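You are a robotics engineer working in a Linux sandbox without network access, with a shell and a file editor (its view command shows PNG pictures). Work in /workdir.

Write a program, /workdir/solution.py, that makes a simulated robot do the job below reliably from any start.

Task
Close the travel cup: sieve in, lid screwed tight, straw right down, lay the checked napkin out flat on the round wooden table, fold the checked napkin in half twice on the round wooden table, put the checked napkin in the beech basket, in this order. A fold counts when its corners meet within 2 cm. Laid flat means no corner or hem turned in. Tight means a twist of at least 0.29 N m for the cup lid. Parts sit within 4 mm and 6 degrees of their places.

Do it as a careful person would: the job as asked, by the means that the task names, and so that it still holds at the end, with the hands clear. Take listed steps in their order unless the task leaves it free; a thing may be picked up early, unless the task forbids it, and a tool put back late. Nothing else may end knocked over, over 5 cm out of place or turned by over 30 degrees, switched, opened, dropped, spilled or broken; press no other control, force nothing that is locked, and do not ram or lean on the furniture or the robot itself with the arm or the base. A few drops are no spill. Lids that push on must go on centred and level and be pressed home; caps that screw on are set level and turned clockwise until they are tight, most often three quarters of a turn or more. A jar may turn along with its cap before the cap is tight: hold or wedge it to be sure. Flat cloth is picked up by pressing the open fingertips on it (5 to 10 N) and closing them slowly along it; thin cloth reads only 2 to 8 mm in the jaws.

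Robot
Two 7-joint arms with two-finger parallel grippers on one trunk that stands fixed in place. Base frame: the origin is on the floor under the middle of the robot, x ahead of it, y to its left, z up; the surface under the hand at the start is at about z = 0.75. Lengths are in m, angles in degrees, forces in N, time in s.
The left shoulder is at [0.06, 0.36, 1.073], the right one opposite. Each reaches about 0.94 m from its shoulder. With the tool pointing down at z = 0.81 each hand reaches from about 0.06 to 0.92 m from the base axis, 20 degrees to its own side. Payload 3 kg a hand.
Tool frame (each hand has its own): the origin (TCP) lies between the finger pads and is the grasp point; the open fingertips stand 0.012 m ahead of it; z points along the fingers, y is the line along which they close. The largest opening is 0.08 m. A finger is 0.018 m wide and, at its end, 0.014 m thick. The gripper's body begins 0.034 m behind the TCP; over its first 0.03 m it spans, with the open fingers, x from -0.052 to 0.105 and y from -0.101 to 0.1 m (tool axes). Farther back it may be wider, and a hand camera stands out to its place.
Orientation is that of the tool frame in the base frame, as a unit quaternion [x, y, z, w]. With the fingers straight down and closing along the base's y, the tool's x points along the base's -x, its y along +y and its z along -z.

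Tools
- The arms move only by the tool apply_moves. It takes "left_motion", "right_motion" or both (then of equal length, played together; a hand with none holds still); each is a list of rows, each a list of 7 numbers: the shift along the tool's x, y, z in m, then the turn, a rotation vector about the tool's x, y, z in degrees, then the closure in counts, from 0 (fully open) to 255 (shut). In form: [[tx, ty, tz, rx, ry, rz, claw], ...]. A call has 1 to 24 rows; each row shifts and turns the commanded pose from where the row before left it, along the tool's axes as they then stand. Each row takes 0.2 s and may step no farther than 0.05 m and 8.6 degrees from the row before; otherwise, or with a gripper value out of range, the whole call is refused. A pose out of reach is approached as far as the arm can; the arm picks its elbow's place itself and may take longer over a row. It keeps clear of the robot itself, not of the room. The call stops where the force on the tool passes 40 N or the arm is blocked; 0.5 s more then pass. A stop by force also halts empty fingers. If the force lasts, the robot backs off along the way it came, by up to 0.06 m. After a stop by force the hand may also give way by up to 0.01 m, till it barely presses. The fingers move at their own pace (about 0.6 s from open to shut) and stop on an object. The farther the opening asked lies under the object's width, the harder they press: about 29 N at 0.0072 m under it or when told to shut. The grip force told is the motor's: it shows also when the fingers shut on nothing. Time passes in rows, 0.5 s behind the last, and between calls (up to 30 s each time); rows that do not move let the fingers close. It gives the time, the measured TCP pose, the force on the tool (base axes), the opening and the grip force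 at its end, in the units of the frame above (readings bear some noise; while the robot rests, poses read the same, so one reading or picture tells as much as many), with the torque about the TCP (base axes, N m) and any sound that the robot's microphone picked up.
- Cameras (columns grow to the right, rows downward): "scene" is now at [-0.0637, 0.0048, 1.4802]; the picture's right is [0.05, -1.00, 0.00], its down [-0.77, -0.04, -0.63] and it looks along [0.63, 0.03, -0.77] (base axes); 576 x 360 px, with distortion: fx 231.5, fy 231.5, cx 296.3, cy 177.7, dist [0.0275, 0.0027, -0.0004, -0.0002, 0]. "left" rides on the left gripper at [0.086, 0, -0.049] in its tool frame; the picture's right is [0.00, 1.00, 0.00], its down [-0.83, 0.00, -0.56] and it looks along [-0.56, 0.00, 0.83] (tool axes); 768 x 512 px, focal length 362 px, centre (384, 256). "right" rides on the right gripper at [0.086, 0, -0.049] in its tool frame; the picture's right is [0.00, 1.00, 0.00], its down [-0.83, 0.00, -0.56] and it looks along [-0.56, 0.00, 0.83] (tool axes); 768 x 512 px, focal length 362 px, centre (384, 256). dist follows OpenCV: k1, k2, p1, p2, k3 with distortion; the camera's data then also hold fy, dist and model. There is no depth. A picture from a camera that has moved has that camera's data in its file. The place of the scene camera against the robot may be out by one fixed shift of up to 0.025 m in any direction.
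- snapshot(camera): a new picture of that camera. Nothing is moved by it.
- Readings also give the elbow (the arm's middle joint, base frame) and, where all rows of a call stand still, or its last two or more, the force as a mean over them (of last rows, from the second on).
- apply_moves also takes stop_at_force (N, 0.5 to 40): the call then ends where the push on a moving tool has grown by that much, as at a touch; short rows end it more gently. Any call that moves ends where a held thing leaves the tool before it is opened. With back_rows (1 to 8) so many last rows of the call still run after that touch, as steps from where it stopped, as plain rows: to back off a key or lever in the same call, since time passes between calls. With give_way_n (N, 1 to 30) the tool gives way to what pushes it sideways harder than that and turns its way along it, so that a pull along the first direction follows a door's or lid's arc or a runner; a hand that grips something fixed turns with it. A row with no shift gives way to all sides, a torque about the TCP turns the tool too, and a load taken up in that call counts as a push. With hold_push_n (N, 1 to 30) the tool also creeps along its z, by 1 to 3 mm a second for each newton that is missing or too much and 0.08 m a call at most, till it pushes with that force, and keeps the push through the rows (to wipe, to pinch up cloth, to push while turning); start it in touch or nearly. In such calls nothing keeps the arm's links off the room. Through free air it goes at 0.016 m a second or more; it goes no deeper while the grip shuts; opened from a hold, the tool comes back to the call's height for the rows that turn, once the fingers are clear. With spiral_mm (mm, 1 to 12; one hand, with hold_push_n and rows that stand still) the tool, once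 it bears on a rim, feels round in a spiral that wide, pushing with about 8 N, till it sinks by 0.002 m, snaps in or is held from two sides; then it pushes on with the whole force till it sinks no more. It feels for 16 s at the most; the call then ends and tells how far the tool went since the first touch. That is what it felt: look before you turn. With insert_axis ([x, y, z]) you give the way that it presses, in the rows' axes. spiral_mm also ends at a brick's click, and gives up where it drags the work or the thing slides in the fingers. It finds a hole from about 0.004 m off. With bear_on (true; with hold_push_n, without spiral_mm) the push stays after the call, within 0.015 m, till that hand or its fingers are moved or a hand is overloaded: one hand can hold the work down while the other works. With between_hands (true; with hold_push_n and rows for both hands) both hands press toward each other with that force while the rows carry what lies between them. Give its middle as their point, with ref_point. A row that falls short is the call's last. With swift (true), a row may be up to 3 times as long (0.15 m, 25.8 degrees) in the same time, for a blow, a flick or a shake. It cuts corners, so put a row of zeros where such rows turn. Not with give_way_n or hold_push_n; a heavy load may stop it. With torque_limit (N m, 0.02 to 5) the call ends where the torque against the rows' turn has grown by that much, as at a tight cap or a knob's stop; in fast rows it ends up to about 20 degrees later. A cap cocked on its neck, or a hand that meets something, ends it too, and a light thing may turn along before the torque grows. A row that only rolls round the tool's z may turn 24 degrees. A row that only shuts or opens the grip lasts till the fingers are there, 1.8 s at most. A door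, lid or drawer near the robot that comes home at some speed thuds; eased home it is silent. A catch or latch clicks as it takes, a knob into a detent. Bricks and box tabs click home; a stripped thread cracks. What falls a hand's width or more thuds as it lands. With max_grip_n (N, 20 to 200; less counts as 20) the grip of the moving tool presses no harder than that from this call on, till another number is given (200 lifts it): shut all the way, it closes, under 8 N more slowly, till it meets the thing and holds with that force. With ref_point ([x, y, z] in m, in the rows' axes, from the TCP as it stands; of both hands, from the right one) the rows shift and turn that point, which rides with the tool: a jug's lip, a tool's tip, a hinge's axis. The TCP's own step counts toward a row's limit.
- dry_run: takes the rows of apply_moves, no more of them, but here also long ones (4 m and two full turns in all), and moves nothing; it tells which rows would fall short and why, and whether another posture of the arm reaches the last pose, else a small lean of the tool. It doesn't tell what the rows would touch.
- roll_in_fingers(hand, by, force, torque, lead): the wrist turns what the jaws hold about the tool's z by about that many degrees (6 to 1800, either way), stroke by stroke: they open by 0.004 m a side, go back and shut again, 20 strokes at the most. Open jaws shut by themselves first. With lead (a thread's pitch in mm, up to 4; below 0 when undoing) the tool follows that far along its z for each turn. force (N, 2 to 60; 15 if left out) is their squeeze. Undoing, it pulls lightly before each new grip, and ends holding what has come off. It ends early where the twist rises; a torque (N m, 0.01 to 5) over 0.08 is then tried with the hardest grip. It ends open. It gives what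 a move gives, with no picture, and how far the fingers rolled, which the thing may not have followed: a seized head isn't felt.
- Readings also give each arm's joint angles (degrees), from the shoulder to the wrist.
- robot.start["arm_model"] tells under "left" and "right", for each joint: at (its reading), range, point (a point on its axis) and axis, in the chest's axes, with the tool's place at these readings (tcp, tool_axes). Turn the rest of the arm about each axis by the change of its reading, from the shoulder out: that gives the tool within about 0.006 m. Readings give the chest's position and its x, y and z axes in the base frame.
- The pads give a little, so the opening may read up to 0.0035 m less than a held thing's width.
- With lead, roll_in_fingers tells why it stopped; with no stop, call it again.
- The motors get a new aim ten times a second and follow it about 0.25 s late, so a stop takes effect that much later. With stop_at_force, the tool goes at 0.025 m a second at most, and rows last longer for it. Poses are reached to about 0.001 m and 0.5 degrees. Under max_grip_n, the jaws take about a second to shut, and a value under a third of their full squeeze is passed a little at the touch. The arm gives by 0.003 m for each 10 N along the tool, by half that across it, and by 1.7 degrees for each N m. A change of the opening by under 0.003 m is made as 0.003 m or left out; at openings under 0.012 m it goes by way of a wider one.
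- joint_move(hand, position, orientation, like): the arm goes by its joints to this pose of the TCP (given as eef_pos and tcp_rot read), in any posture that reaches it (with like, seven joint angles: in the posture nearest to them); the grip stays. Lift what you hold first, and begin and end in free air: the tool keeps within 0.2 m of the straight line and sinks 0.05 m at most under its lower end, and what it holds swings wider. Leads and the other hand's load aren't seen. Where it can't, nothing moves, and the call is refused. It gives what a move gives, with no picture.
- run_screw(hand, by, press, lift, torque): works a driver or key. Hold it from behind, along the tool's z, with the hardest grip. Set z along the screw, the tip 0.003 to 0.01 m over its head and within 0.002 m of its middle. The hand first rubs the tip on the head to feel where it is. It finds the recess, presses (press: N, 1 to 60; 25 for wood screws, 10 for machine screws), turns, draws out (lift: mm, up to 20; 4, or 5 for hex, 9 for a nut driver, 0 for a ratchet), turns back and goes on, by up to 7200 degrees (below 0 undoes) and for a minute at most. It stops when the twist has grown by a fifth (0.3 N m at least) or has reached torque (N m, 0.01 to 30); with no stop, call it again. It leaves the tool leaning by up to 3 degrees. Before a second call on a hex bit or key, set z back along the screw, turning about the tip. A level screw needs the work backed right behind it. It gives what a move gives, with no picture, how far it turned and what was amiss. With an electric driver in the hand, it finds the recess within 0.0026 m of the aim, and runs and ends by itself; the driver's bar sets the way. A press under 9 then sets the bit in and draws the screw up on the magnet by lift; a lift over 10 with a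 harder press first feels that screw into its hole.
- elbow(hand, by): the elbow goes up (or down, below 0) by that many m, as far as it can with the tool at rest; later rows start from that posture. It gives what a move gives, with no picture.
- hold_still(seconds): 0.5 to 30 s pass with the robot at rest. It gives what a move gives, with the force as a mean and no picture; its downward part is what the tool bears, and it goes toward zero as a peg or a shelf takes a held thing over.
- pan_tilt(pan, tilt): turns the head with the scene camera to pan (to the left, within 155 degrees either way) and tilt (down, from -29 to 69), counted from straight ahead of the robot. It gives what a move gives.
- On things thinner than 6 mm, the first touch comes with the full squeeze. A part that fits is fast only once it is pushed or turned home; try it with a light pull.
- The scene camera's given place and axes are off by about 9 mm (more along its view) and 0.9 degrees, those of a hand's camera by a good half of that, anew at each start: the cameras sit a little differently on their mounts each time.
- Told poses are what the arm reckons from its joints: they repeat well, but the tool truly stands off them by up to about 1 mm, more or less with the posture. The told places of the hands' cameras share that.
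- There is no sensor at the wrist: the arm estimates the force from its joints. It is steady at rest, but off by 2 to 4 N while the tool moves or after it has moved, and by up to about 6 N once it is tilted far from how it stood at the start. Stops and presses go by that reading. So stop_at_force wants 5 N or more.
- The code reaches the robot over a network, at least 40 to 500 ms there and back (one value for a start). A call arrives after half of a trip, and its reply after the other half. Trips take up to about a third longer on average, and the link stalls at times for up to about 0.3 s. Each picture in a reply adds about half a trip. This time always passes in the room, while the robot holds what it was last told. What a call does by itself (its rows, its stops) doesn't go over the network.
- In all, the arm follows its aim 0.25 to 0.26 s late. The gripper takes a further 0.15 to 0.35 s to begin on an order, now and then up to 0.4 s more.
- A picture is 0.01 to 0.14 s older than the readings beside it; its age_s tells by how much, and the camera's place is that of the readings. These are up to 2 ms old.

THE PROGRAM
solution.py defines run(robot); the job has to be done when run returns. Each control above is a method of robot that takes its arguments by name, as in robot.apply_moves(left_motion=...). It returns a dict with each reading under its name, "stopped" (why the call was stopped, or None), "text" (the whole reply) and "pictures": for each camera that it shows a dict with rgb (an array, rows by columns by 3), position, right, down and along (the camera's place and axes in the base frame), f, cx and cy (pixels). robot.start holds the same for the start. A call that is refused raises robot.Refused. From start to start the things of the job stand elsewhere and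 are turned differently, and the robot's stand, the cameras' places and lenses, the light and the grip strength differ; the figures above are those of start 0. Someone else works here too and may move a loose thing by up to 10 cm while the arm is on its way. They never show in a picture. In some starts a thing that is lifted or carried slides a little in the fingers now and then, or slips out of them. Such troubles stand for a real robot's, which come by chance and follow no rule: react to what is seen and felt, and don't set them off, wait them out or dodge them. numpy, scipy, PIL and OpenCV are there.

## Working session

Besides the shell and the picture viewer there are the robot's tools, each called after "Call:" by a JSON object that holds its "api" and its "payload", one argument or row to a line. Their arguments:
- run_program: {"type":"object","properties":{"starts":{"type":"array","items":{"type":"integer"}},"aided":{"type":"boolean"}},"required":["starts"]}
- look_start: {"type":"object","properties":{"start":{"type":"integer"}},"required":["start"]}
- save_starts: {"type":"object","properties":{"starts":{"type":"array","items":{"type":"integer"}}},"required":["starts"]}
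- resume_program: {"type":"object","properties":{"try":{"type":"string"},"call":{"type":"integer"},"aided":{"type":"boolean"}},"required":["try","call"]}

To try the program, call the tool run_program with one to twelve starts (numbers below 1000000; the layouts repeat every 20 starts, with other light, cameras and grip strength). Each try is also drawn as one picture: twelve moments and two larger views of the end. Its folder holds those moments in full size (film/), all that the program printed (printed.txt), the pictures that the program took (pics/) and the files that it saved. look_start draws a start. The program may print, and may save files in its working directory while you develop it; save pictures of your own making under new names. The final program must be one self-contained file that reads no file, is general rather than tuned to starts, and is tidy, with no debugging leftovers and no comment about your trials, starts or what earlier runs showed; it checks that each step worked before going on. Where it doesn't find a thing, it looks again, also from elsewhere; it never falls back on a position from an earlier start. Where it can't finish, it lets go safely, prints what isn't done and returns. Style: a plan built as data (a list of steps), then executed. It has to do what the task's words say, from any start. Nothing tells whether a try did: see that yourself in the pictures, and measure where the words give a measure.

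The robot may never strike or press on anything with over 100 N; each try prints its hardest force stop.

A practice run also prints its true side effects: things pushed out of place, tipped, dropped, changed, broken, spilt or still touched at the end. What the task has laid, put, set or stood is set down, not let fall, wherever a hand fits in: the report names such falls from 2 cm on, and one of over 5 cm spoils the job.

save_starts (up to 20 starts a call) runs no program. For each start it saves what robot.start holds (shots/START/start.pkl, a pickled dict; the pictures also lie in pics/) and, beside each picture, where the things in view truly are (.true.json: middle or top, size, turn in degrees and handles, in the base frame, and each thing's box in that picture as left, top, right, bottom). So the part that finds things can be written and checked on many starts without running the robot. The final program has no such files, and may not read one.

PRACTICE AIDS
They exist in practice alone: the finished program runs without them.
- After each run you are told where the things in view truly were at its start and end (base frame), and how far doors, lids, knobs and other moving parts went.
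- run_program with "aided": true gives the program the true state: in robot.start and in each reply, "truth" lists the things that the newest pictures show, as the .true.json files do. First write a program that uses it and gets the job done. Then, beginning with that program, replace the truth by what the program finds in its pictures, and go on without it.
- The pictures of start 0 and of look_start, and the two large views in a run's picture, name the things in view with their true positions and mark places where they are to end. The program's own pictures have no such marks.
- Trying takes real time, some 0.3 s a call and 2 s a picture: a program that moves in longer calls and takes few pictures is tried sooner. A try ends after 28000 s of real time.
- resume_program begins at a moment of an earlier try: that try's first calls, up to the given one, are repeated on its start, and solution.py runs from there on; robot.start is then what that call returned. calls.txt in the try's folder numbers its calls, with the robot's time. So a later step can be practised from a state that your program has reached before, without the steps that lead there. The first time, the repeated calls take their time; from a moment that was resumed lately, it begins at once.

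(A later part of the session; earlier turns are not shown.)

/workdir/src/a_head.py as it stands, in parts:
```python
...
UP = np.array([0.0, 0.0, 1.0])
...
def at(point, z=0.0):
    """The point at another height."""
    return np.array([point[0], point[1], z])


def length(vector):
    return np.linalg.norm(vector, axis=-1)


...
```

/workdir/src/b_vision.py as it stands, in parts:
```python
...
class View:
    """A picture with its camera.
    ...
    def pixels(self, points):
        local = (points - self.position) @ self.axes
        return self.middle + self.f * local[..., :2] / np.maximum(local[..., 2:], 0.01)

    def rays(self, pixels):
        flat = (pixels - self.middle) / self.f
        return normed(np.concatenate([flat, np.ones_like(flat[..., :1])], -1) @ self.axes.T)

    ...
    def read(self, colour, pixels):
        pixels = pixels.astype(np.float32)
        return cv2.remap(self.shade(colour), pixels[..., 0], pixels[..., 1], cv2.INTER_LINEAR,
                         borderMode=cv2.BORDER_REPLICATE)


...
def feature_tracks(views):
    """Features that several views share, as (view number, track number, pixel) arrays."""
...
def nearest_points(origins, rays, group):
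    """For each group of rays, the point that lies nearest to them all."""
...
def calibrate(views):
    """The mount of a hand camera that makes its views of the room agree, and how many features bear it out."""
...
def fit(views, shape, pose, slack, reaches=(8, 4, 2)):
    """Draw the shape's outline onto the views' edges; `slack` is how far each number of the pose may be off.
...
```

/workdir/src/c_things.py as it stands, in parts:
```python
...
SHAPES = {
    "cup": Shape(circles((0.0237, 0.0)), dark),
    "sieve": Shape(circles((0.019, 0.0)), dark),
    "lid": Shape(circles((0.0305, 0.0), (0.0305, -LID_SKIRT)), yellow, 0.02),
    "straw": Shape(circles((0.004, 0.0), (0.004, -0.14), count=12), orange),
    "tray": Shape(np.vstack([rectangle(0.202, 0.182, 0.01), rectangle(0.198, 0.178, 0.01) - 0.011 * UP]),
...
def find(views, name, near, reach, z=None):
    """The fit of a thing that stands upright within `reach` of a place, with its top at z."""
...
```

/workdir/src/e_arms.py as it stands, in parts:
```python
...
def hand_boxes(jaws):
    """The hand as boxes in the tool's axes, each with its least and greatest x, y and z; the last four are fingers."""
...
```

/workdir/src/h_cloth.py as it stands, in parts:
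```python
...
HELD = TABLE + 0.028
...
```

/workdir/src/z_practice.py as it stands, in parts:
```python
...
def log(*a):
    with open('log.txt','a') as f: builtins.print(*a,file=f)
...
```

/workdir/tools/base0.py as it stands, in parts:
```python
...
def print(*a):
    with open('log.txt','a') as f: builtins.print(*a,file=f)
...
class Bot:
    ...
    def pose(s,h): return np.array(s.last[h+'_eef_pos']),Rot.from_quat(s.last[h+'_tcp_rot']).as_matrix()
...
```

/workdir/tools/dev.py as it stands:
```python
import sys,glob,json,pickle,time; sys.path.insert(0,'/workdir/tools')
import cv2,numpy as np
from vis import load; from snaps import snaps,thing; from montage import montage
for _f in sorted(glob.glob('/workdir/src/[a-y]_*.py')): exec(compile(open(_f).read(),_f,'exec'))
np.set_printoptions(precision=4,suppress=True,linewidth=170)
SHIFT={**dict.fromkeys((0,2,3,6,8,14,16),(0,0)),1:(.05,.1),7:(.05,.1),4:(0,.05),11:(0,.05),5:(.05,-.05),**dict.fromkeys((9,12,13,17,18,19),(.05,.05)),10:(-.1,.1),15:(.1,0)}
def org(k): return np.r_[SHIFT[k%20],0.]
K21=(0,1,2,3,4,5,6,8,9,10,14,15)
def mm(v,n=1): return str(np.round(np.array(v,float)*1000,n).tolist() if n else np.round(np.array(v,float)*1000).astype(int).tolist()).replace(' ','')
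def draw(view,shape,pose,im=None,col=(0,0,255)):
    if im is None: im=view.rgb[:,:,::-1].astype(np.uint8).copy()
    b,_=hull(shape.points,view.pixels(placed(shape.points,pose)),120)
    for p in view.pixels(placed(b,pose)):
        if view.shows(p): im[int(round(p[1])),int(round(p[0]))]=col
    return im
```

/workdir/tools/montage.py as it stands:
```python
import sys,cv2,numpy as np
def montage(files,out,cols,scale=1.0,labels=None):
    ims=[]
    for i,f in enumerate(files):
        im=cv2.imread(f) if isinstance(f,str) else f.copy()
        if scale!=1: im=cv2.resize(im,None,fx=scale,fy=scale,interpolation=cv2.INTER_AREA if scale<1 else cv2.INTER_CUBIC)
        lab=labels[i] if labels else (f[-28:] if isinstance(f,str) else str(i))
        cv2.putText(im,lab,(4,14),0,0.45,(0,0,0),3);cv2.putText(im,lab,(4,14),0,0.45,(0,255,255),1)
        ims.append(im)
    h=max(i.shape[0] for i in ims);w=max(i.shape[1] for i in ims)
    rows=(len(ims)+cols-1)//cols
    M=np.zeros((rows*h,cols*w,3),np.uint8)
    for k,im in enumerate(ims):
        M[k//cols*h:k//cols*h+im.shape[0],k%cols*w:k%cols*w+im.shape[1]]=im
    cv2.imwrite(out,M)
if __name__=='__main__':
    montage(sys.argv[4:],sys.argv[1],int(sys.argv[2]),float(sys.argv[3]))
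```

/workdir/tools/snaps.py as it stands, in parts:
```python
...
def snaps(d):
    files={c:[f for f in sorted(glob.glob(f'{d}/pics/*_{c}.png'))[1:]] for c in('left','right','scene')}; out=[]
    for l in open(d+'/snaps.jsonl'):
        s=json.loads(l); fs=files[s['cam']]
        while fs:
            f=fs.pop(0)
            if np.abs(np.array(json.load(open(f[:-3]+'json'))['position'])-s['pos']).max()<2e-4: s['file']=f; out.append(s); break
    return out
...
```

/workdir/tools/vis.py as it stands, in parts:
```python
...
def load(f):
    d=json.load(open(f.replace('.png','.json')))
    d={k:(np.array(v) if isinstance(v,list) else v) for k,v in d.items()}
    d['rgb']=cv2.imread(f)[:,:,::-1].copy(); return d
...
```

View /workdir/tmp/m.png

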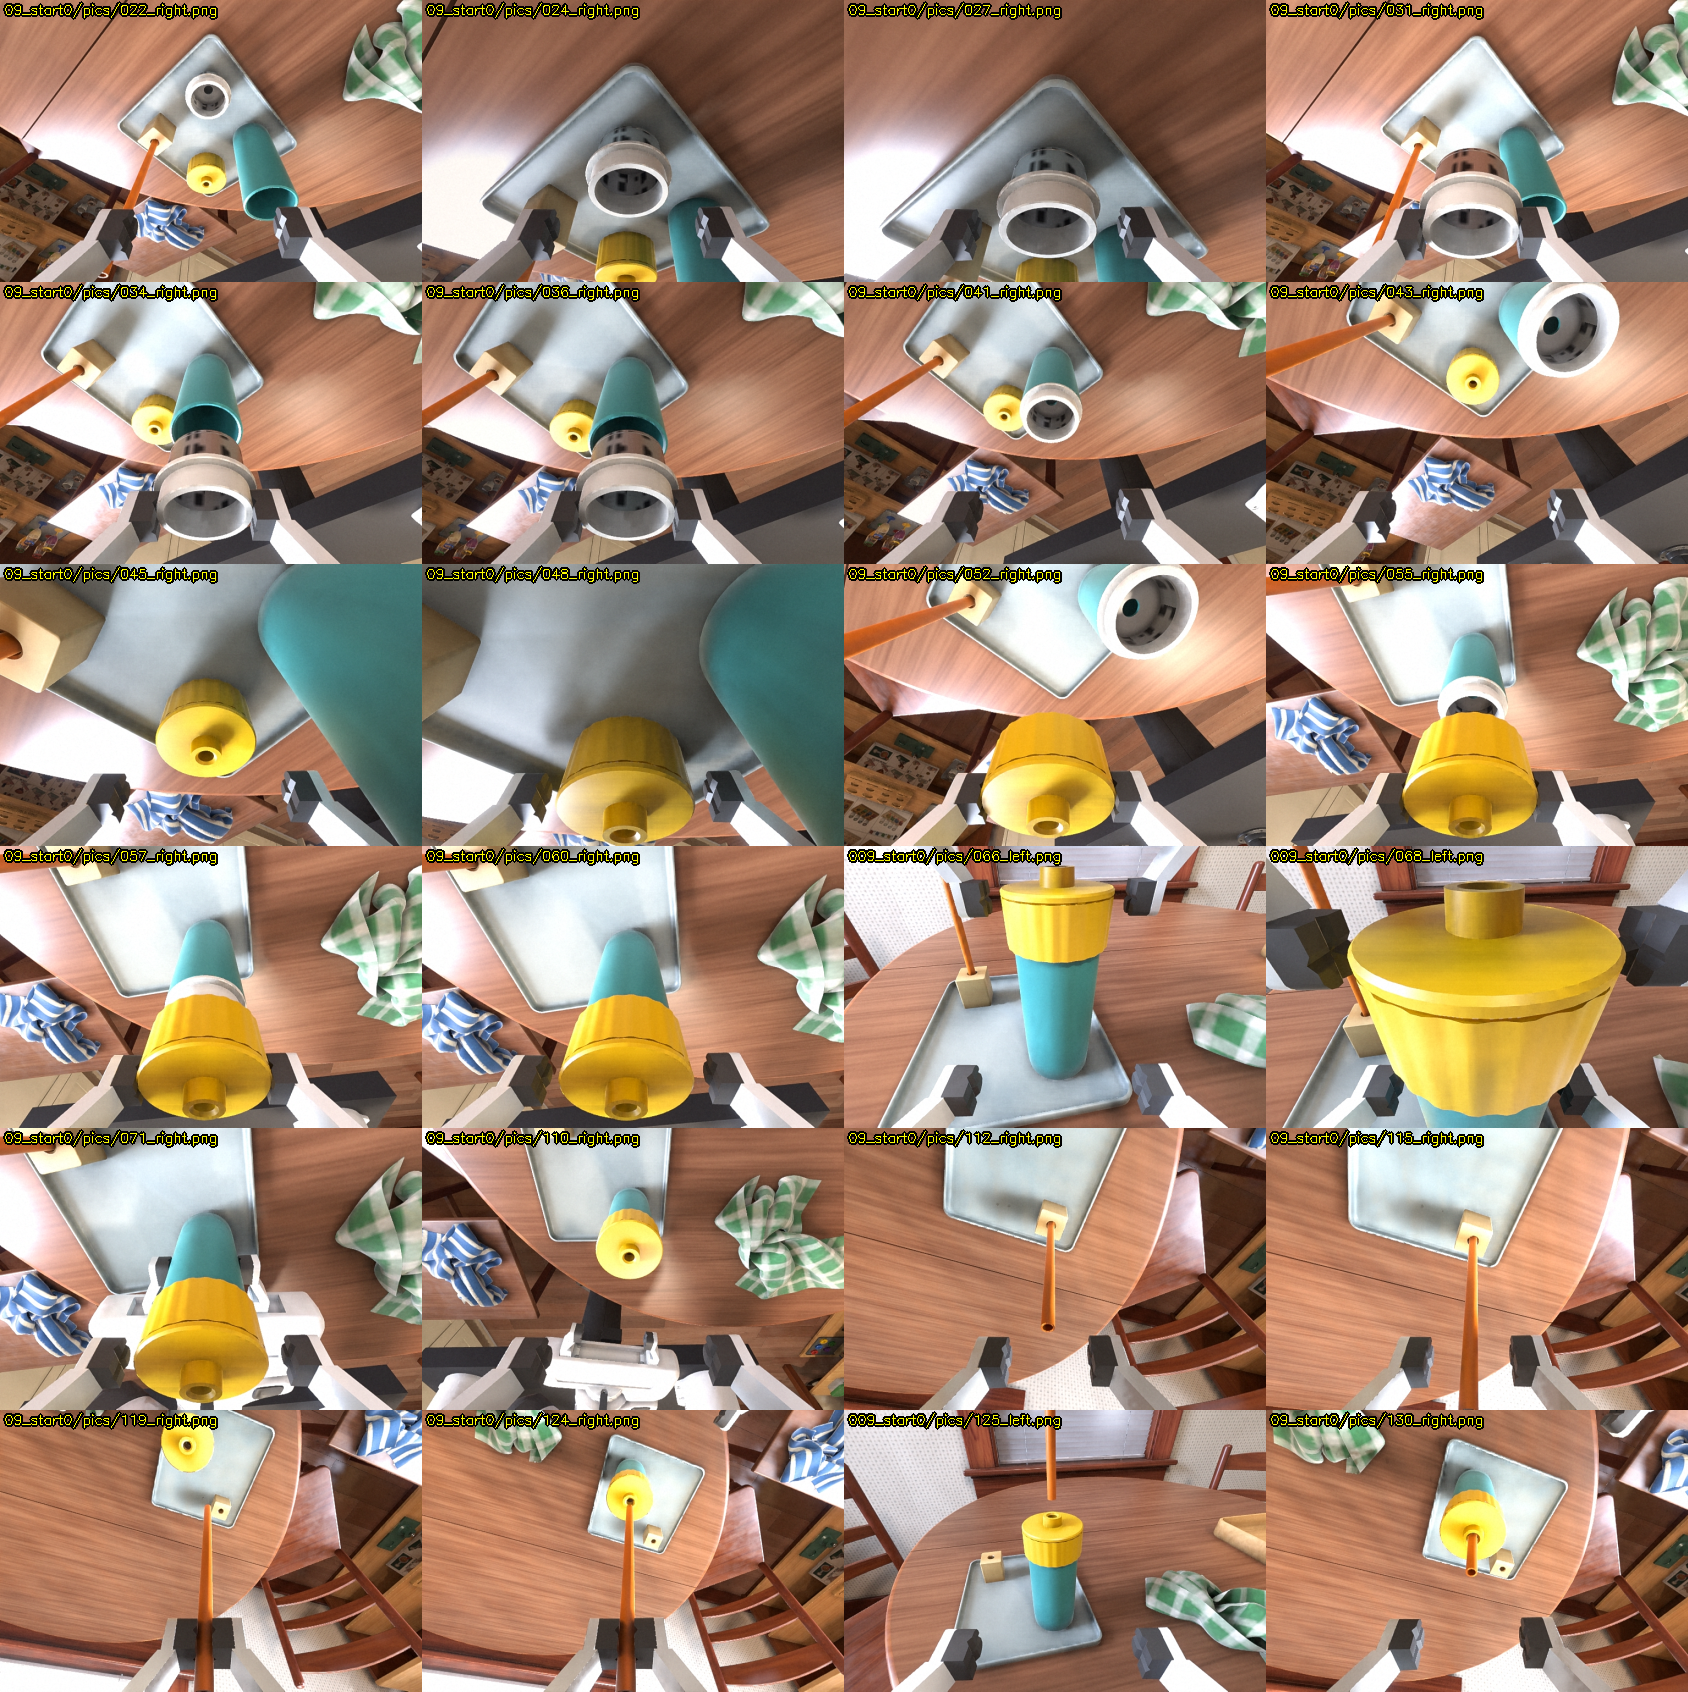

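```bash
cd /workdir && cat tools/kin.py tools/vis.py tools/fake.py; grep -n "MOUNT\|TRUTH" runs/009_start1/log.txt | sed -n 17,30p | cut -c1-260; cat runs/009_start{1,2,15}/printed.txt | cut -c1-700; cat runs/009_start0/pics/031_right.json | head -c 600
```

```text
import pickle,numpy as np,sys
from scipy.spatial.transform import Rotation as Rot
from scipy.optimize import least_squares
sys.path.insert(0,'/workdir/tools')
from base1 import frame,u
M=pickle.load(open('/workdir/shots/0/start.pkl','rb'))['arm_model']
def fk(h,q):
    m=M[h]; R=np.eye(3); t=np.zeros(3); pts=[]
    for a,p,ax,x in zip(m['at'],m['point'],m['axis'],q):
        pts.append(R@p+t)
        Q=Rot.from_rotvec(np.array(ax)*(x-a),degrees=True).as_matrix(); t=t+R@(p-Q@p); R=R@Q
    return R@m['tcp']+t+[0,0,1.073],R@np.array(m['tool_axes']).T,np.array(pts)+[0,0,1.073]
def ik(h,p,R,q0,wt=0.0002):
    lo,hi=np.array(M[h]['range']).T
    def f(q):
        a,A,_=fk(h,q); return np.r_[a-p,0.2*Rot.from_matrix(A@R.T).as_rotvec(),wt*np.radians(q-q0)]
    r=least_squares(f,np.clip(q0,lo+3,hi-3),bounds=(lo+2,hi-2)); return r.x,np.linalg.norm(r.fun[:6])
import json,cv2,numpy as np,glob,os,sys
sys.path.insert(0,os.path.dirname(__file__))
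from montage import montage
np.set_printoptions(precision=4,suppress=True,linewidth=160)
def load(f):
    d=json.load(open(f.replace('.png','.json')))
    d={k:(np.array(v) if isinstance(v,list) else v) for k,v in d.items()}
    d['rgb']=cv2.imread(f)[:,:,::-1].copy(); return d
def project(c,P):
    D=np.asarray(P,float)-c['position']; z=D@c['along']; x=D@c['right']/z; y=D@c['down']/z
    if 'dist' in c:
        k1,k2,p1,p2,k3=c['dist']; r=x*x+y*y; g=1+k1*r+k2*r*r+k3*r**3
        x,y=x*g+2*p1*x*y+p2*(r+2*x*x),y*g+p1*(r+2*y*y)+2*p2*x*y
    return np.stack([c['cx']+c['f']*x,c['cy']+c.get('fy',c['f'])*y],-1)
def ortho(c,x0=0.3,x1=0.85,y0=-0.8,y1=0.0,z=0.75,res=0.001,grid=True):
    X,Y=np.meshgrid(np.arange(x1,x0,-res),np.arange(y1,y0,-res),indexing='ij')
    P=np.stack([X,Y,np.full_like(X,z)],-1)
    uv=project(c,P).astype(np.float32)-0.5
    uv[((P-c['position'])@c['along'])<0.01]=-9
    im=cv2.remap(c['rgb'][:,:,::-1].copy(),uv[...,0],uv[...,1],cv2.INTER_LINEAR)
    if grid:
        for x in np.arange(np.ceil(x0/0.05)*0.05,x1,0.05):
            r=int(round((x1-x)/res)); cv2.putText(im,f'{x:.2f}',(2,r),0,0.35,(255,255,0),1)
            for y in np.arange(np.ceil(y0/0.05)*0.05,y1,0.05):
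                cc=int(round((y1-y)/res)); cv2.drawMarker(im,(cc,r),(255,255,0),cv2.MARKER_CROSS,5)
                cv2.putText(im,f'{y:.2f}',(cc-16,im.shape[0]-4),0,0.33,(255,255,0),1)
    return im
def lastrun(k=1): return sorted(glob.glob('/workdir/runs/*'))[-k]
import pickle,numpy as np,sys,glob,json
from scipy.spatial.transform import Rotation as Rot
sys.path.insert(0,'/workdir/tools'); from vis import load
class Fake:
    class Refused(Exception): pass
    def __init__(s,k=0):
        s.start=pickle.load(open(f'/workdir/shots/{k}/start.pkl','rb')); s.start['truth']=json.load(open(f'/workdir/shots/{k}/pics/000_scene.true.json'))['things']; s.st=dict(s.start,stopped=None,text='')
    def apply_moves(s,**k):
        for h in('left','right'):
            if h+'_motion' not in k: continue
            p=np.array(s.st[h+'_eef_pos']); R=Rot.from_quat(s.st[h+'_tcp_rot']); assert 1<=len(k[h+'_motion'])<=24
            for r in k[h+'_motion']:
                assert np.linalg.norm(r[:3])<=0.05 and (np.linalg.norm(r[3:6])<=8.6 or np.linalg.norm(r[3:5])<1e-6),r
                p=p+R.apply(r[:3]); R=R*Rot.from_rotvec(r[3:6],degrees=True)
            s.st[h+'_eef_pos']=p.tolist(); s.st[h+'_tcp_rot']=R.as_quat().tolist(); s.st[h+'_width']=max(0.002,0.08*(1-r[6]/255))
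        s.st['time']+=0.5+0.2*len(k[h+'_motion'] if h+'_motion' in k else k['left_motion']); return dict(s.st)
    def snapshot(s,camera): return dict(text='',pictures={camera:s.pic},truth=s.truth())
26:MOUNT [ 0.0854 -0.0001 -0.0487] [-0.5615 -0.0022  0.8275] [0.7221, -0.0696, 1.0295] [0.993, -0.085, -0.087, -0.01]
29:TRUTH cup[611,-141,814]t0y-90 sieve[708,-143,773]t0y-90 straw[711,-56,849]t0y-90 lid[611,-54,774]t0y-90 tray[656,-101,772]t0y-90
30:MOUNT [ 0.0853 -0.     -0.0492] [-0.5619 -0.0011  0.8271] [0.7575, -0.0424, 0.951] [0.94, -0.34, 0.001, -0.003]
32:TRUTH cup[611,-141,814]t0y-90 sieve[708,-143,773]t0y-90 straw[711,-56,849]t0y-90 lid[611,-54,774]t0y-90 tray[656,-101,772]t0y-90
33:MOUNT [ 0.0851  0.0005 -0.0483] [-0.5624 -0.001   0.8269] [0.7583, -0.043, 0.8196] [0.94, -0.34, 0.001, -0.003]
35:TRUTH cup[611,-141,814]t0y-90 sieve[708,-143,773]t0y-90 straw[711,-56,849]t0y-90 lid[611,-54,774]t0y-90 tray[656,-101,772]t0y-90
36:MOUNT [ 0.0853  0.0005 -0.049 ] [-0.5624 -0.0012  0.8269] [0.7578, -0.0427, 0.7948] [0.94, -0.34, 0.001, -0.003]
40:TRUTH cup[611,-141,814]t0y-90 sieve[708,-143,919]t0y-90 straw[711,-56,849]t0y-90 lid[611,-54,774]t0y-90 tray[656,-101,772]t0y-90
41:MOUNT [ 0.0853  0.0002 -0.0498] [-0.5612 -0.0018  0.8277] [0.7578, -0.0431, 0.9398] [0.94, -0.34, 0.0, -0.003]
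43:TRUTH cup[611,-141,814]t0y-90 sieve[610,-141,919]t0y-90 straw[711,-56,849]t0y-90 lid[611,-54,774]t0y-90 tray[656,-101,772]t0y-90
44:MOUNT [ 0.0855  0.0002 -0.0493] [-0.5605 -0.      0.8282] [0.6598, -0.0408, 0.9404] [0.94, -0.34, 0.0, -0.004]
46:TRUTH cup[611,-141,814]t0y-90 sieve[611,-141,905]t0y-90 straw[711,-56,849]t0y-90 lid[611,-54,774]t0y-90 tray[656,-101,772]t0y-90
47:MOUNT [ 0.0855  0.0005 -0.0492] [-0.5617 -0.0012  0.8273] [0.6605, -0.0404, 0.9259] [0.94, -0.34, 0.001, -0.003]
51:TRUTH cup[611,-141,814]t0y-90 sieve[611,-141,869]t0y-90 straw[711,-56,849]t0y-90 lid[611,-54,774]t0y-90 tray[656,-101,772]t0y-90
sieve off [  0.  -0. -21.] 0; z 0.8905; lid off [ 0. -0. -5.] 0; z 0.8909; hold 0.0522 30.5; stroke 4 -0.2 stopped in row 8 (right hand): the torque grew by the amount asked; the commanded pose is ; straw off [  0.  -1. -76.] 0; z 0.9293; sieve width 0.0512; sieve off [ -0.  -1. -20.] 0; z 0.8897; lid off [ 0.  0. -5.] 0; z 0.8908; hold 0.0521 36.1; stroke 4 -0.03 stopped in row 7 (right hand): the torque grew by the amount asked; the commanded pose is ; straw off [  1.   1. -77.] 0; z 0.9294; sieve off [  0.  -0. -21.] 0; z 0.8902; lid off [ 0.  1. -6.] 0; z 0.8904; hold 0.0518 36.1; stroke 4 -0.14 stopped in row 9 (right hand): the torque grew by the amount asked; the commanded pose is ; s
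{"position": [0.773, -0.1985, 0.9895], "right": [-0.642, -0.7667, 0.0027], "down": [-0.6332, 0.5322, 0.5619], "along": [-0.4321, 0.3591, -0.8272], "f": 362.5, "cx": 384.0, "cy": 256.0, "age_s": 0.107}
```

```bash
cd /workdir && cat > tmp/v12.py <<'E'
exec(open('/workdir/tools/dev.py').read())
import re,ast,os
def rows(k):
    L=open(f'runs/009_start{k}/log.txt').read().split('\n'); T=[];M=[]
    for i,l in enumerate(L):
        if l.startswith('MOUNT'):
            t=L[i-1]; T.append({n:(np.array(ast.literal_eval(c))/1000+org(k),float(a)) for n,c,a in re.findall(r'(\w+)(\[.*?\])t([\d.]+)',t)})
            p,q=re.findall(r'\[[^\]]*,[^\]]*\]',l); M.append((np.array(ast.literal_eval(p)),Rotation.from_quat(ast.literal_eval(q)).as_matrix()))
    F=sorted(glob.glob(f'runs/009_start{k}/pics/*_right.png'))[1:]
    return list(zip(F,T,M))
def mk(f,m,mount,w):
    c=np.array([list(itertools.product(*b.reshape(3,2))) for b in hand_boxes(w)])[-4:]
    return View(load(f),mount,m[0]+c@m[1].T)
cal={}
if os.path.exists('tmp/cal009.pkl'): cal=pickle.load(open('tmp/cal009.pkl','rb'))
TOP={'cup':.06,'sieve':.0195,'lid':.010,'straw':.095}
if __name__=='__main__':
  ims=[]
  for k in (0,1,2,15):
    R=rows(k)
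    if k not in cal: cal[k]=calibrate([View(load(r[0])) for r in R[:8]])[0]; pickle.dump(cal,open('tmp/cal009.pkl','wb'))
    print('start',k,cal[k])
    for f,T,m in R[8:]:
        out=[]
        for n in ('cup','sieve','lid','straw'):
            if n not in T: continue
            top=T[n][0]+TOP[n]*UP; near=length((top-m[0])[:2])
            if near>0.02: continue
            held=n!='cup' and abs(top[2]-m[0][2])<(0.025 if n=='straw' else 0.012)
            if not held and any(j!=n and length((T[j][0]-top)[:2])<0.01 and T[j][0][2]>T[n][0][2] and T[j][0][2]<{'sieve':.872,'lid':.89,'straw':0,'cup':0,'tray':0}[j] for j in T): continue
            v=mk(f,m,cal[k],{'sieve':.045,'lid':.06,'straw':.008}[n] if held else .07)
            r=find([v],n,top+[.003,.002,0],0.12,top[2]); s=f'{n}{mm(r.pose[:3]-top)}s{r.support[0]:.2f}'
            if held and n!='straw':
                r=fit([v],SHAPES[n],np.r_[top+[.001,.001,.003],0,0,0],[.003,.003,.005,3,3,0],(16,8,4,2)); s+=f' HELD{mm(r.pose[:3]-top)}{np.round(r.pose[3:5],1)}s{r.support[0]:.2f}'
                if k==0 and len(ims)<12: ims.append(draw(v,SHAPES[n],r.pose))
            out.append(s)
        print(f[-13:-10],round(m[0][2],3),*out)
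  montage(ims[:6],'tmp/m.png',3,0.8)
E
python3 tmp/v12.py
```

```text
start 0 [ 0.0055  0.0009 -0.0056  0.004  -0.0111  0.024 ]
022 0.95 sieve[-1.6,-0.4,0.0]s0.99
024 0.819 sieve[-2.7,1.5,0.0]s0.68
027 0.794 sieve[-3.7,3.9,0.0]s0.53 HELD[-0.3,-1.4,3.9][-0.3 -0.2]s0.98
031 0.941 sieve[-3.2,2.3,0.0]s0.44 HELD[-0.6,-1.3,3.0][-0.2 -0.3]s0.86
034 0.94 cup[-2.1,0.7,0.0]s0.67 sieve[-2.6,2.3,0.0]s0.42 HELD[-0.0,-1.3,2.9][-0.2 -0.3]s0.83
036 0.925 cup[-2.2,-0.2,0.0]s0.56 sieve[-3.1,1.7,0.0]s0.38 HELD[-0.5,-1.9,3.0][-0.1 -0.2]s0.85
041 0.97 sieve[-1.8,0.3,0.0]s0.94
043 0.949 lid[-1.3,1.1,0.0]s0.82
045 0.82 lid[-1.7,3.3,0.0]s0.46
048 0.779 lid[30.1,-40.4,0.0]s0.09 HELD[-1.3,-0.0,2.2][1.4 0.8]s0.92
052 0.949 lid[-6.5,6.1,0.0]s0.49 HELD[-0.2,-0.6,3.3][0.1 1.1]s0.96
055 0.95 sieve[-2.4,-0.7,0.0]s0.46 lid[-11.3,0.6,0.0]s0.66 HELD[-1.0,-0.8,3.3][-0.1  1.5]s0.99
057 0.925 sieve[-112.0,23.5,0.0]s0.44 lid[-11.0,1.4,0.0]s0.62 HELD[-1.0,0.2,3.6][-0.4  0.3]s0.98
060 0.894 sieve[55.9,-46.0,0.0]s0.08 HELD[11.7,-3.5,9.5][-0.7  5.4]s0.18 lid[-9.6,0.8,0.0]s0.59 HELD[0.1,-0.7,2.7][-0.2  2.3]s0.97
071 0.894 lid[-9.2,1.8,0.0]s0.50 HELD[-1.4,-1.1,2.1][1.6 2.2]s0.93
076 0.894 lid[-8.4,6.1,0.0]s0.52 HELD[-0.8,-0.6,3.1][0.4 1.6]s0.79
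082 0.894 lid[-6.5,4.7,0.0]s0.55 HELD[-0.3,-0.9,2.5][0.8 1.6]s0.76
088 0.894 lid[-6.9,4.8,0.0]s0.52 HELD[-0.9,-0.9,2.5][1.  1.7]s0.83
094 0.894 lid[-6.4,4.2,0.0]s0.56 HELD[-0.9,-1.1,2.3][1.  1.7]s0.83
100 0.895 lid[-8.0,-1.0,0.0]s0.55 HELD[-1.3,-1.1,1.7][0.1 2.6]s0.93
102 0.895 lid[-7.4,-2.5,0.0]s0.52 HELD[-1.4,-1.1,1.8][-0.1  2.2]s0.91
104 0.895 lid[-8.1,-1.3,0.0]s0.50 HELD[-1.3,-1.4,1.8][-0.1  2.4]s0.94
110 1.0 lid[-3.8,-0.4,0.0]s0.72
112 0.966 straw[11.6,2.8,0.0]s0.86
115 0.925 straw[6.7,2.2,0.0]s0.98
119 1.1 straw[5.3,1.4,0.0]s0.98
121 1.1 lid[-0.1,-0.4,0.0]s0.93 straw[-1.7,-0.5,0.0]s0.90
124 1.09 lid[0.1,-0.1,0.0]s0.91 straw[-19.7,-7.1,0.0]s0.47
130 0.999 lid[-0.1,-0.2,0.0]s0.85
start 1 [ 0.0014 -0.0006  0.0032 -0.0021 -0.0005  0.0027]
023 0.951 sieve[-0.9,1.0,0.0]s1.00
025 0.82 sieve[-0.9,0.6,0.0]s1.00
027 0.795 sieve[-1.4,1.4,0.0]s0.85 HELD[-0.4,0.2,0.9][-0.3 -0.2]s0.91
032 0.94 sieve[-0.7,0.8,0.0]s0.87 HELD[-0.1,0.2,0.5][-0.3 -0.1]s0.80
034 0.94 cup[-1.1,0.9,0.0]s0.73 sieve[-0.5,1.0,0.0]s0.84 HELD[-0.1,0.5,0.4][-0.2  0.1]s0.78
037 0.926 cup[-1.0,0.8,0.0]s0.56 sieve[-0.6,0.6,0.0]s0.79 HELD[-0.3,0.4,0.2][-0.4 -0.2]s0.78
041 0.97 sieve[-1.1,0.8,0.0]s1.00
044 0.95 lid[-1.2,1.4,0.0]s0.96
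046 0.818 lid[-0.9,1.4,0.0]s0.93
049 0.779 lid[8.1,-32.9,0.0]s0.06 HELD[-1.4,1.1,-0.5][1.3 0.7]s0.85
053 0.95 lid[-1.4,0.7,0.0]s0.86 HELD[-1.3,0.2,-0.0][1.4 0.6]s0.96
056 0.95 sieve[-0.9,0.9,0.0]s0.53 lid[-0.7,0.9,0.0]s0.99 HELD[-0.6,1.0,-0.2][0.  0.8]s0.96
058 0.925 sieve[14.1,69.4,0.0]s0.40 lid[-1.4,1.8,0.0]s0.84 HELD[-0.9,1.8,0.7][-0.3 -0.1]s0.99
062 0.891 sieve[39.0,34.0,0.0]s0.22 HELD[11.2,1.9,6.0][  1.4 -10.8]s0.17 lid[-1.7,1.3,0.0]s0.85 HELD[-0.7,1.4,-0.4][-0.1  2.6]s0.94
074 0.891 sieve[47.9,-13.5,0.0]s0.24 HELD[7.4,1.1,6.9][-2.8  0.7]s0.13 lid[-1.2,1.8,0.0]s0.75 HELD[-1.0,1.3,-1.0][0.9 3.4]s0.90
080 0.891 sieve[33.9,-42.8,0.0]s0.28 HELD[3.4,3.6,3.2][0.7 7.7]s0.15 lid[-1.5,1.0,0.0]s0.46 HELD[-0.7,0.6,0.4][1.3 1.9]s0.76
086 0.891 sieve[33.5,-42.8,0.0]s0.29 HELD[2.6,1.9,3.3][ 1.9 -0.5]s0.15 lid[-0.8,0.1,0.0]s0.70 HELD[-0.6,0.3,-0.7][1.3 1.6]s0.75
093 0.891 sieve[33.9,-42.8,0.0]s0.30 HELD[1.7,0.9,2.3][ 3.  -1.7]s0.15 lid[-1.5,1.4,0.0]s0.58 HELD[-0.6,0.6,-0.3][1.3 1.7]s0.75
099 0.891 sieve[34.0,-42.9,0.0]s0.29 HELD[1.8,1.2,1.6][ 2.  -1.8]s0.14 lid[-1.8,1.6,0.0]s0.68 HELD[-0.7,0.2,0.0][1.4 1.5]s0.75
105 0.892 sieve[-15.4,5.7,0.0]s0.14 HELD[0.3,1.3,5.3][0.  2.6]s0.09 lid[-1.4,1.3,0.0]s0.68 HELD[-1.2,1.3,-1.2][-0.3  2.9]s0.89
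107 0.892 sieve[-15.3,5.9,0.0]s0.13 HELD[0.6,0.8,5.8][1.1 1.2]s0.08 lid[-1.3,1.2,0.0]s0.69 HELD[-1.0,1.2,-1.1][-0.3  3. ]s0.90
109 0.892 sieve[-15.1,6.9,0.0]s0.14 HELD[0.8,4.3,6.5][1.3 0. ]s0.10 lid[-1.2,1.0,0.0]s0.66 HELD[-1.0,1.0,-1.2][-0.4  3. ]s0.83
115 1.0 lid[-2.0,1.5,0.0]s0.79
118 0.966 straw[-1.1,0.8,0.0]s0.81
120 0.925 straw[-5.4,-0.6,0.0]s0.78
125 1.1 straw[4.2,2.1,0.0]s0.99
127 1.1 lid[-1.7,0.5,0.0]s0.93 straw[-22.8,-8.5,0.0]s0.47
129 1.09 lid[-1.6,0.7,0.0]s0.85 straw[-18.8,-7.2,0.0]s0.54
135 0.999 lid[-1.5,1.0,0.0]s0.76
start 2 [-0.0003 -0.0005 -0.      0.0014 -0.0019  0.0001]
022 0.951 sieve[-0.2,1.2,0.0]s1.00
025 0.82 sieve[-1.3,2.3,0.0]s0.72
027 0.793 sieve[-2.1,3.5,0.0]s0.44 HELD[1.2,-0.9,3.3][-0.3 -0.3]s0.93
032 0.969 sieve[0.0,0.2,0.0]s1.00
034 0.95 sieve[-0.5,0.5,0.0]s1.00
036 0.818 sieve[-1.2,2.2,0.0]s0.68
038 0.793 sieve[-1.8,3.3,0.0]s0.51 HELD[1.5,-1.1,3.2][-0.3 -0.3]s0.96
043 0.939 sieve[-1.2,2.7,0.0]s0.51 HELD[1.5,-0.9,2.6][-0.2 -0.4]s0.83
045 0.939 cup[-0.4,0.3,0.0]s0.65 sieve[-1.3,2.9,0.0]s0.43 HELD[1.5,-0.8,2.8][-0.3 -0.3]s0.85
047 0.924 cup[-0.6,0.3,0.0]s0.54 sieve[-1.1,2.1,0.0]s0.46 HELD[1.5,-1.3,2.6][-0.3 -0.4]s0.84
052 0.97 sieve[-0.8,0.7,0.0]s1.00
054 0.95 lid[0.0,2.1,0.0]s0.94
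057 0.818 lid[0.0,2.5,0.0]s0.54
059 0.779 lid[21.4,-36.1,0.0]s0.04 HELD[1.7,2.3,0.7][2.5 5.9]s0.67
064 0.95 lid[-8.6,-9.4,0.0]s0.07 HELD[0.5,0.3,2.4][1.1 0.9]s0.94
066 0.95 sieve[-0.6,0.4,0.0]s0.56 lid[38.0,1.9,0.0]s0.08 HELD[0.7,0.1,2.1][-0.1  0.4]s0.99
068 0.925 sieve[43.3,-18.5,0.0]s0.12 lid[32.2,7.3,0.0]s0.06 HELD[0.5,1.3,2.6][-0.1 -0.6]s1.00
072 0.891 sieve[47.2,-44.1,0.0]s0.14 HELD[18.1,-1.4,13.1][ 1.4 -8. ]s0.23 lid[18.7,-11.0,0.0]s0.08 HELD[1.6,-0.2,2.4][-0.1  2.5]s0.97
083 0.891 lid[23.8,-13.8,0.0]s0.10 HELD[1.4,0.3,1.7][1.  3.7]s0.97
088 0.89 lid[27.8,-7.0,0.0]s0.08 HELD[0.6,-0.4,2.8][0.5 0.7]s0.76
094 0.89 lid[49.7,-24.7,0.0]s0.07 HELD[1.0,-0.5,3.2][0.3 0.5]s0.81
100 0.891 lid[-6.1,5.2,0.0]s0.35 HELD[0.9,-0.5,2.8][0.4 0.7]s0.80
106 0.891 lid[-7.8,5.7,0.0]s0.35 HELD[0.7,-0.9,3.3][0.5 0.5]s0.80
112 0.891 lid[-5.6,-1.5,0.0]s0.36 HELD[0.9,0.9,1.7][-0.8  2.3]s0.88
114 0.891 lid[-5.8,0.2,0.0]s0.57 HELD[0.9,0.9,1.4][-0.8  2.3]s0.87
116 0.891 lid[-6.8,0.1,0.0]s0.57 HELD[0.7,0.8,1.6][-0.8  2.7]s0.86
122 1.0 lid[-1.8,1.4,0.0]s0.64
124 0.967 straw[8.5,4.6,0.0]s0.91
127 0.925 straw[-4.2,-0.6,0.0]s0.97
131 1.102 straw[3.8,2.0,0.0]s0.97
133 1.101 lid[-1.1,0.6,0.0]s0.93 straw[-4.5,-2.0,0.0]s0.97
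136 1.09 lid[-1.1,0.8,0.0]s0.91 straw[-24.8,-10.7,0.0]s0.44
142 0.999 lid[-0.9,0.6,0.0]s0.89
start 15 [-0.0028  0.0007 -0.0032  0.0056 -0.003   0.0016]
023 0.95 sieve[0.0,-0.3,0.0]s1.00
025 0.819 sieve[-0.1,-0.3,0.0]s1.00
028 0.794 sieve[0.3,-0.1,0.0]s0.86 HELD[1.4,-1.3,1.0][-0.3 -0.2]s0.98
033 0.94 sieve[-0.1,-0.6,0.0]s0.86 HELD[0.7,-1.4,0.8][-0.1 -0.1]s0.80
035 0.94 cup[0.3,-0.3,0.0]s0.59 sieve[1.0,-0.1,0.0]s0.80 HELD[1.3,-0.5,0.4][-0.  0.]s0.77
037 0.925 cup[0.1,-0.4,0.0]s0.54 sieve[-0.0,0.3,0.0]s0.81 HELD[0.6,-0.4,0.6][0.  0.1]s0.80
042 0.97 sieve[0.1,-0.2,0.0]s1.00
044 0.95 lid[0.1,0.3,0.0]s0.95
047 0.818 lid[0.3,-0.1,0.0]s0.97
049 0.779 lid[-0.0,-0.1,0.0]s0.74 HELD[-0.1,-0.4,-0.6][1.7 0.8]s0.81
054 0.95 lid[0.0,0.1,0.0]s0.79 HELD[1.0,-0.2,0.3][0.1 1.5]s0.92
057 0.95 sieve[0.4,-0.2,0.0]s0.51 lid[0.7,-0.6,0.0]s0.90 HELD[1.1,-0.4,-0.4][-0.4  1.5]s0.94
059 0.925 sieve[43.0,-9.5,0.0]s0.18 lid[0.1,-0.5,0.0]s0.69 HELD[0.8,-0.3,0.3][-0.4  1.1]s0.94
063 0.89 sieve[49.6,-47.2,0.0]s0.16 HELD[22.2,-3.5,14.6][-0.7 -9.9]s0.41 lid[0.6,-0.5,0.0]s0.78 HELD[1.2,-0.6,-0.8][0.3 2.8]s0.95
075 0.89 lid[0.9,-0.7,0.0]s0.76 HELD[0.5,-0.5,-1.0][0.6 2. ]s0.88
081 0.89 lid[0.2,-1.0,0.0]s0.65 HELD[0.6,-1.2,-0.6][1.5 2. ]s0.74
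087 0.89 lid[0.6,-1.2,0.0]s0.74 HELD[0.7,-0.7,-0.9][1.  1.9]s0.75
094 0.891 lid[0.4,-0.7,0.0]s0.73 HELD[0.6,-0.7,-0.5][1.1 1.6]s0.76
100 0.891 lid[0.6,-1.2,0.0]s0.74 HELD[0.8,-1.5,-0.5][1.2 1.7]s0.79
106 0.892 lid[1.4,-0.5,0.0]s0.68 HELD[0.3,0.4,-1.5][-0.4  1.8]s0.95
108 0.892 lid[1.2,-1.0,0.0]s0.73 HELD[0.2,-0.2,-1.4][-0.3  1.8]s0.97
110 0.892 lid[0.9,-0.8,0.0]s0.75 HELD[0.1,-0.1,-1.3][-0.3  1.9]s0.97
116 1.0 lid[-0.3,-0.2,0.0]s0.88
119 0.966 straw[2.9,1.7,0.0]s0.84
121 0.924 straw[8.4,3.2,0.0]s0.96
126 1.1 straw[1.4,0.3,0.0]s0.98
128 1.099 lid[-0.4,-0.4,0.0]s0.89 straw[-21.1,-7.2,0.0]s0.57
130 1.09 lid[-0.7,-0.5,0.0]s0.89 straw[-24.0,-10.9,0.0]s0.44
136 0.998 lid[-0.0,-0.5,0.0]s0.94
```

```bash
cd /workdir && cat > tmp/v13.py <<'E'
exec(open('/workdir/tools/dev.py').read())
M=pickle.load(open('tmp/cal021b.pkl','rb'))
for k in K21:
    S=snaps(f'runs/021_start{k}')
    for cam in('right','left'):
        m=M[k,cam] if (k,cam) in M else M[k][cam]
        V=[View(load(s['file']),m) for s in S if s['cam']==cam and s['tag']=='cal']
        seen,track,px=feature_tracks(V)
        o=np.array([v.position for v in V])[seen]; r=np.array([V[i].rays(p) for i,p in zip(seen,px)])
        P=nearest_points(o,r,track); e=np.array([length(V[i].pixels(P[t])-p) for i,t,p in zip(seen,track,px)])
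        w=np.zeros(len(P)); np.maximum.at(w,track,e); Q=P-org(k)
        ok=(w<1.5)&(abs(P[:,2]-.75)<0.012)
        bare=ok&~((abs(Q[:,0]-.656)<.11)&(abs(Q[:,1]+.101)<.1))&~((abs(Q[:,0]-.56)<.13)&(abs(Q[:,1]+.42)<.14))&~((abs(Q[:,0]-.651)<.13)&(abs(Q[:,1]+.656)<.13))
        print(k,cam,len(V),mm(m[:3]),np.round(np.degrees(m[3:]),2),'n',ok.sum(),bare.sum(),'z',mm(np.percentile(P[bare,2]-.75,[25,50,75])),'all',mm(np.percentile(P[ok,2]-.75,[25,50,75])))
E
python3 tmp/v13.py
```

```text
0 right 6 [3.5,-1.4,-3.6] [ 0.18 -0.13  0.78] n 92 41 z [-3.2,0.2,1.9] all [-0.3,1.4,3.4]
0 left 3 [-0.5,-5.7,-6.4] [0.18 0.01 0.46] n 59 34 z [-1.9,2.1,3.4] all [-1.0,2.4,5.4]
1 right 6 [1.6,-0.7,3.4] [-0.16 -0.01  0.08] n 78 30 z [-0.6,1.6,4.9] all [0.6,2.6,7.9]
1 left 3 [-1.7,-6.5,5.8] [-0.03  0.2   0.15] n 29 13 z [-0.9,3.6,4.3] all [2.1,3.7,7.9]
2 right 6 [-0.9,-1.1,2.2] [ 0.13  0.02 -0.11] n 78 21 z [-3.6,-2.3,-1.1] all [-1.4,1.9,5.5]
2 left 3 [-4.2,3.9,-10.5] [ 0.31 -0.01  0.18] n 39 6 z [-8.1,-4.6,0.5] all [-9.4,-2.6,2.0]
3 right 6 [3.2,0.2,1.7] [-0.64 -0.27  0.4 ] n 54 16 z [-2.9,0.2,1.8] all [0.2,1.7,3.0]
3 left 3 [2.1,-5.5,-11.3] [ 0.02 -0.11  0.53] n 31 17 z [-4.7,-4.1,0.5] all [-5.5,-4.0,1.3]
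4 right 6 [-2.1,3.1,2.1] [ 0.26 -0.14  0.15] n 92 27 z [-5.1,0.6,3.2] all [0.6,2.5,6.6]
4 left 3 [5.4,-2.6,1.0] [ 0.   -0.11  0.21] n 10 6 z [-0.6,4.6,8.7] all [-5.9,2.3,7.0]
5 right 6 [-2.5,0.2,-4.6] [-0.08  0.7   0.67] n 83 31 z [-1.6,-0.6,1.9] all [-0.6,1.6,4.6]
5 left 3 [-6.7,0.2,-5.1] [-0.48 -0.04  0.01] n 18 3 z [2.3,3.8,7.2] all [-1.7,1.2,6.1]
6 right 6 [1.5,0.4,12.7] [-0.05 -0.31  0.4 ] n 66 34 z [-3.8,-1.0,0.9] all [-2.5,0.8,3.0]
6 left 3 [4.8,-0.7,1.9] [-0.29 -0.    1.2 ] n 23 6 z [-8.0,-3.1,3.2] all [2.7,4.0,5.6]
8 right 6 [1.1,1.5,1.0] [ 0.2  -0.03  0.03] n 103 46 z [-0.6,1.3,4.2] all [0.3,1.5,4.7]
8 left 3 [-3.4,-2.6,-0.9] [ 0.65 -0.28  0.11] n 62 23 z [-7.6,-5.3,0.6] all [-6.4,-3.1,3.5]
9 right 6 [3.7,-1.6,9.7] [-0.05  0.22  0.33] n 64 14 z [-2.7,0.5,6.2] all [1.4,2.7,7.3]
9 left 3 [1.9,1.6,13.4] [ 0.05 -0.01  0.27] n 39 16 z [0.1,2.5,4.2] all [2.1,3.8,6.2]
10 right 6 [5.7,-1.1,-4.4] [-0.   -0.41  0.02] n 100 28 z [-0.3,1.7,3.3] all [1.1,2.2,5.2]
10 left 3 [-3.9,-0.7,4.7] [ 0.1  -0.23  0.22] n 51 23 z [-5.6,-3.8,-1.0] all [-5.4,-1.8,0.8]
14 right 6 [-3.5,3.4,-8.6] [-0.61 -0.31  0.14] n 111 36 z [-3.1,1.1,3.9] all [1.1,2.6,5.0]
14 left 3 [-0.9,0.9,-3.0] [ 0.49 -0.09 -0.29] n 9 2 z [5.3,5.7,6.1] all [-4.7,1.4,6.5]
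15 right 6 [-3.4,0.6,-4.0] [ 0.26 -0.01 -0.11] n 97 38 z [-2.3,0.5,2.0] all [-0.7,1.2,4.3]
15 left 3 [-0.0,-1.8,-3.4] [-0.05 -0.23  0.29] n 34 12 z [-4.6,-3.4,1.4] all [-4.4,-2.1,6.4]
```

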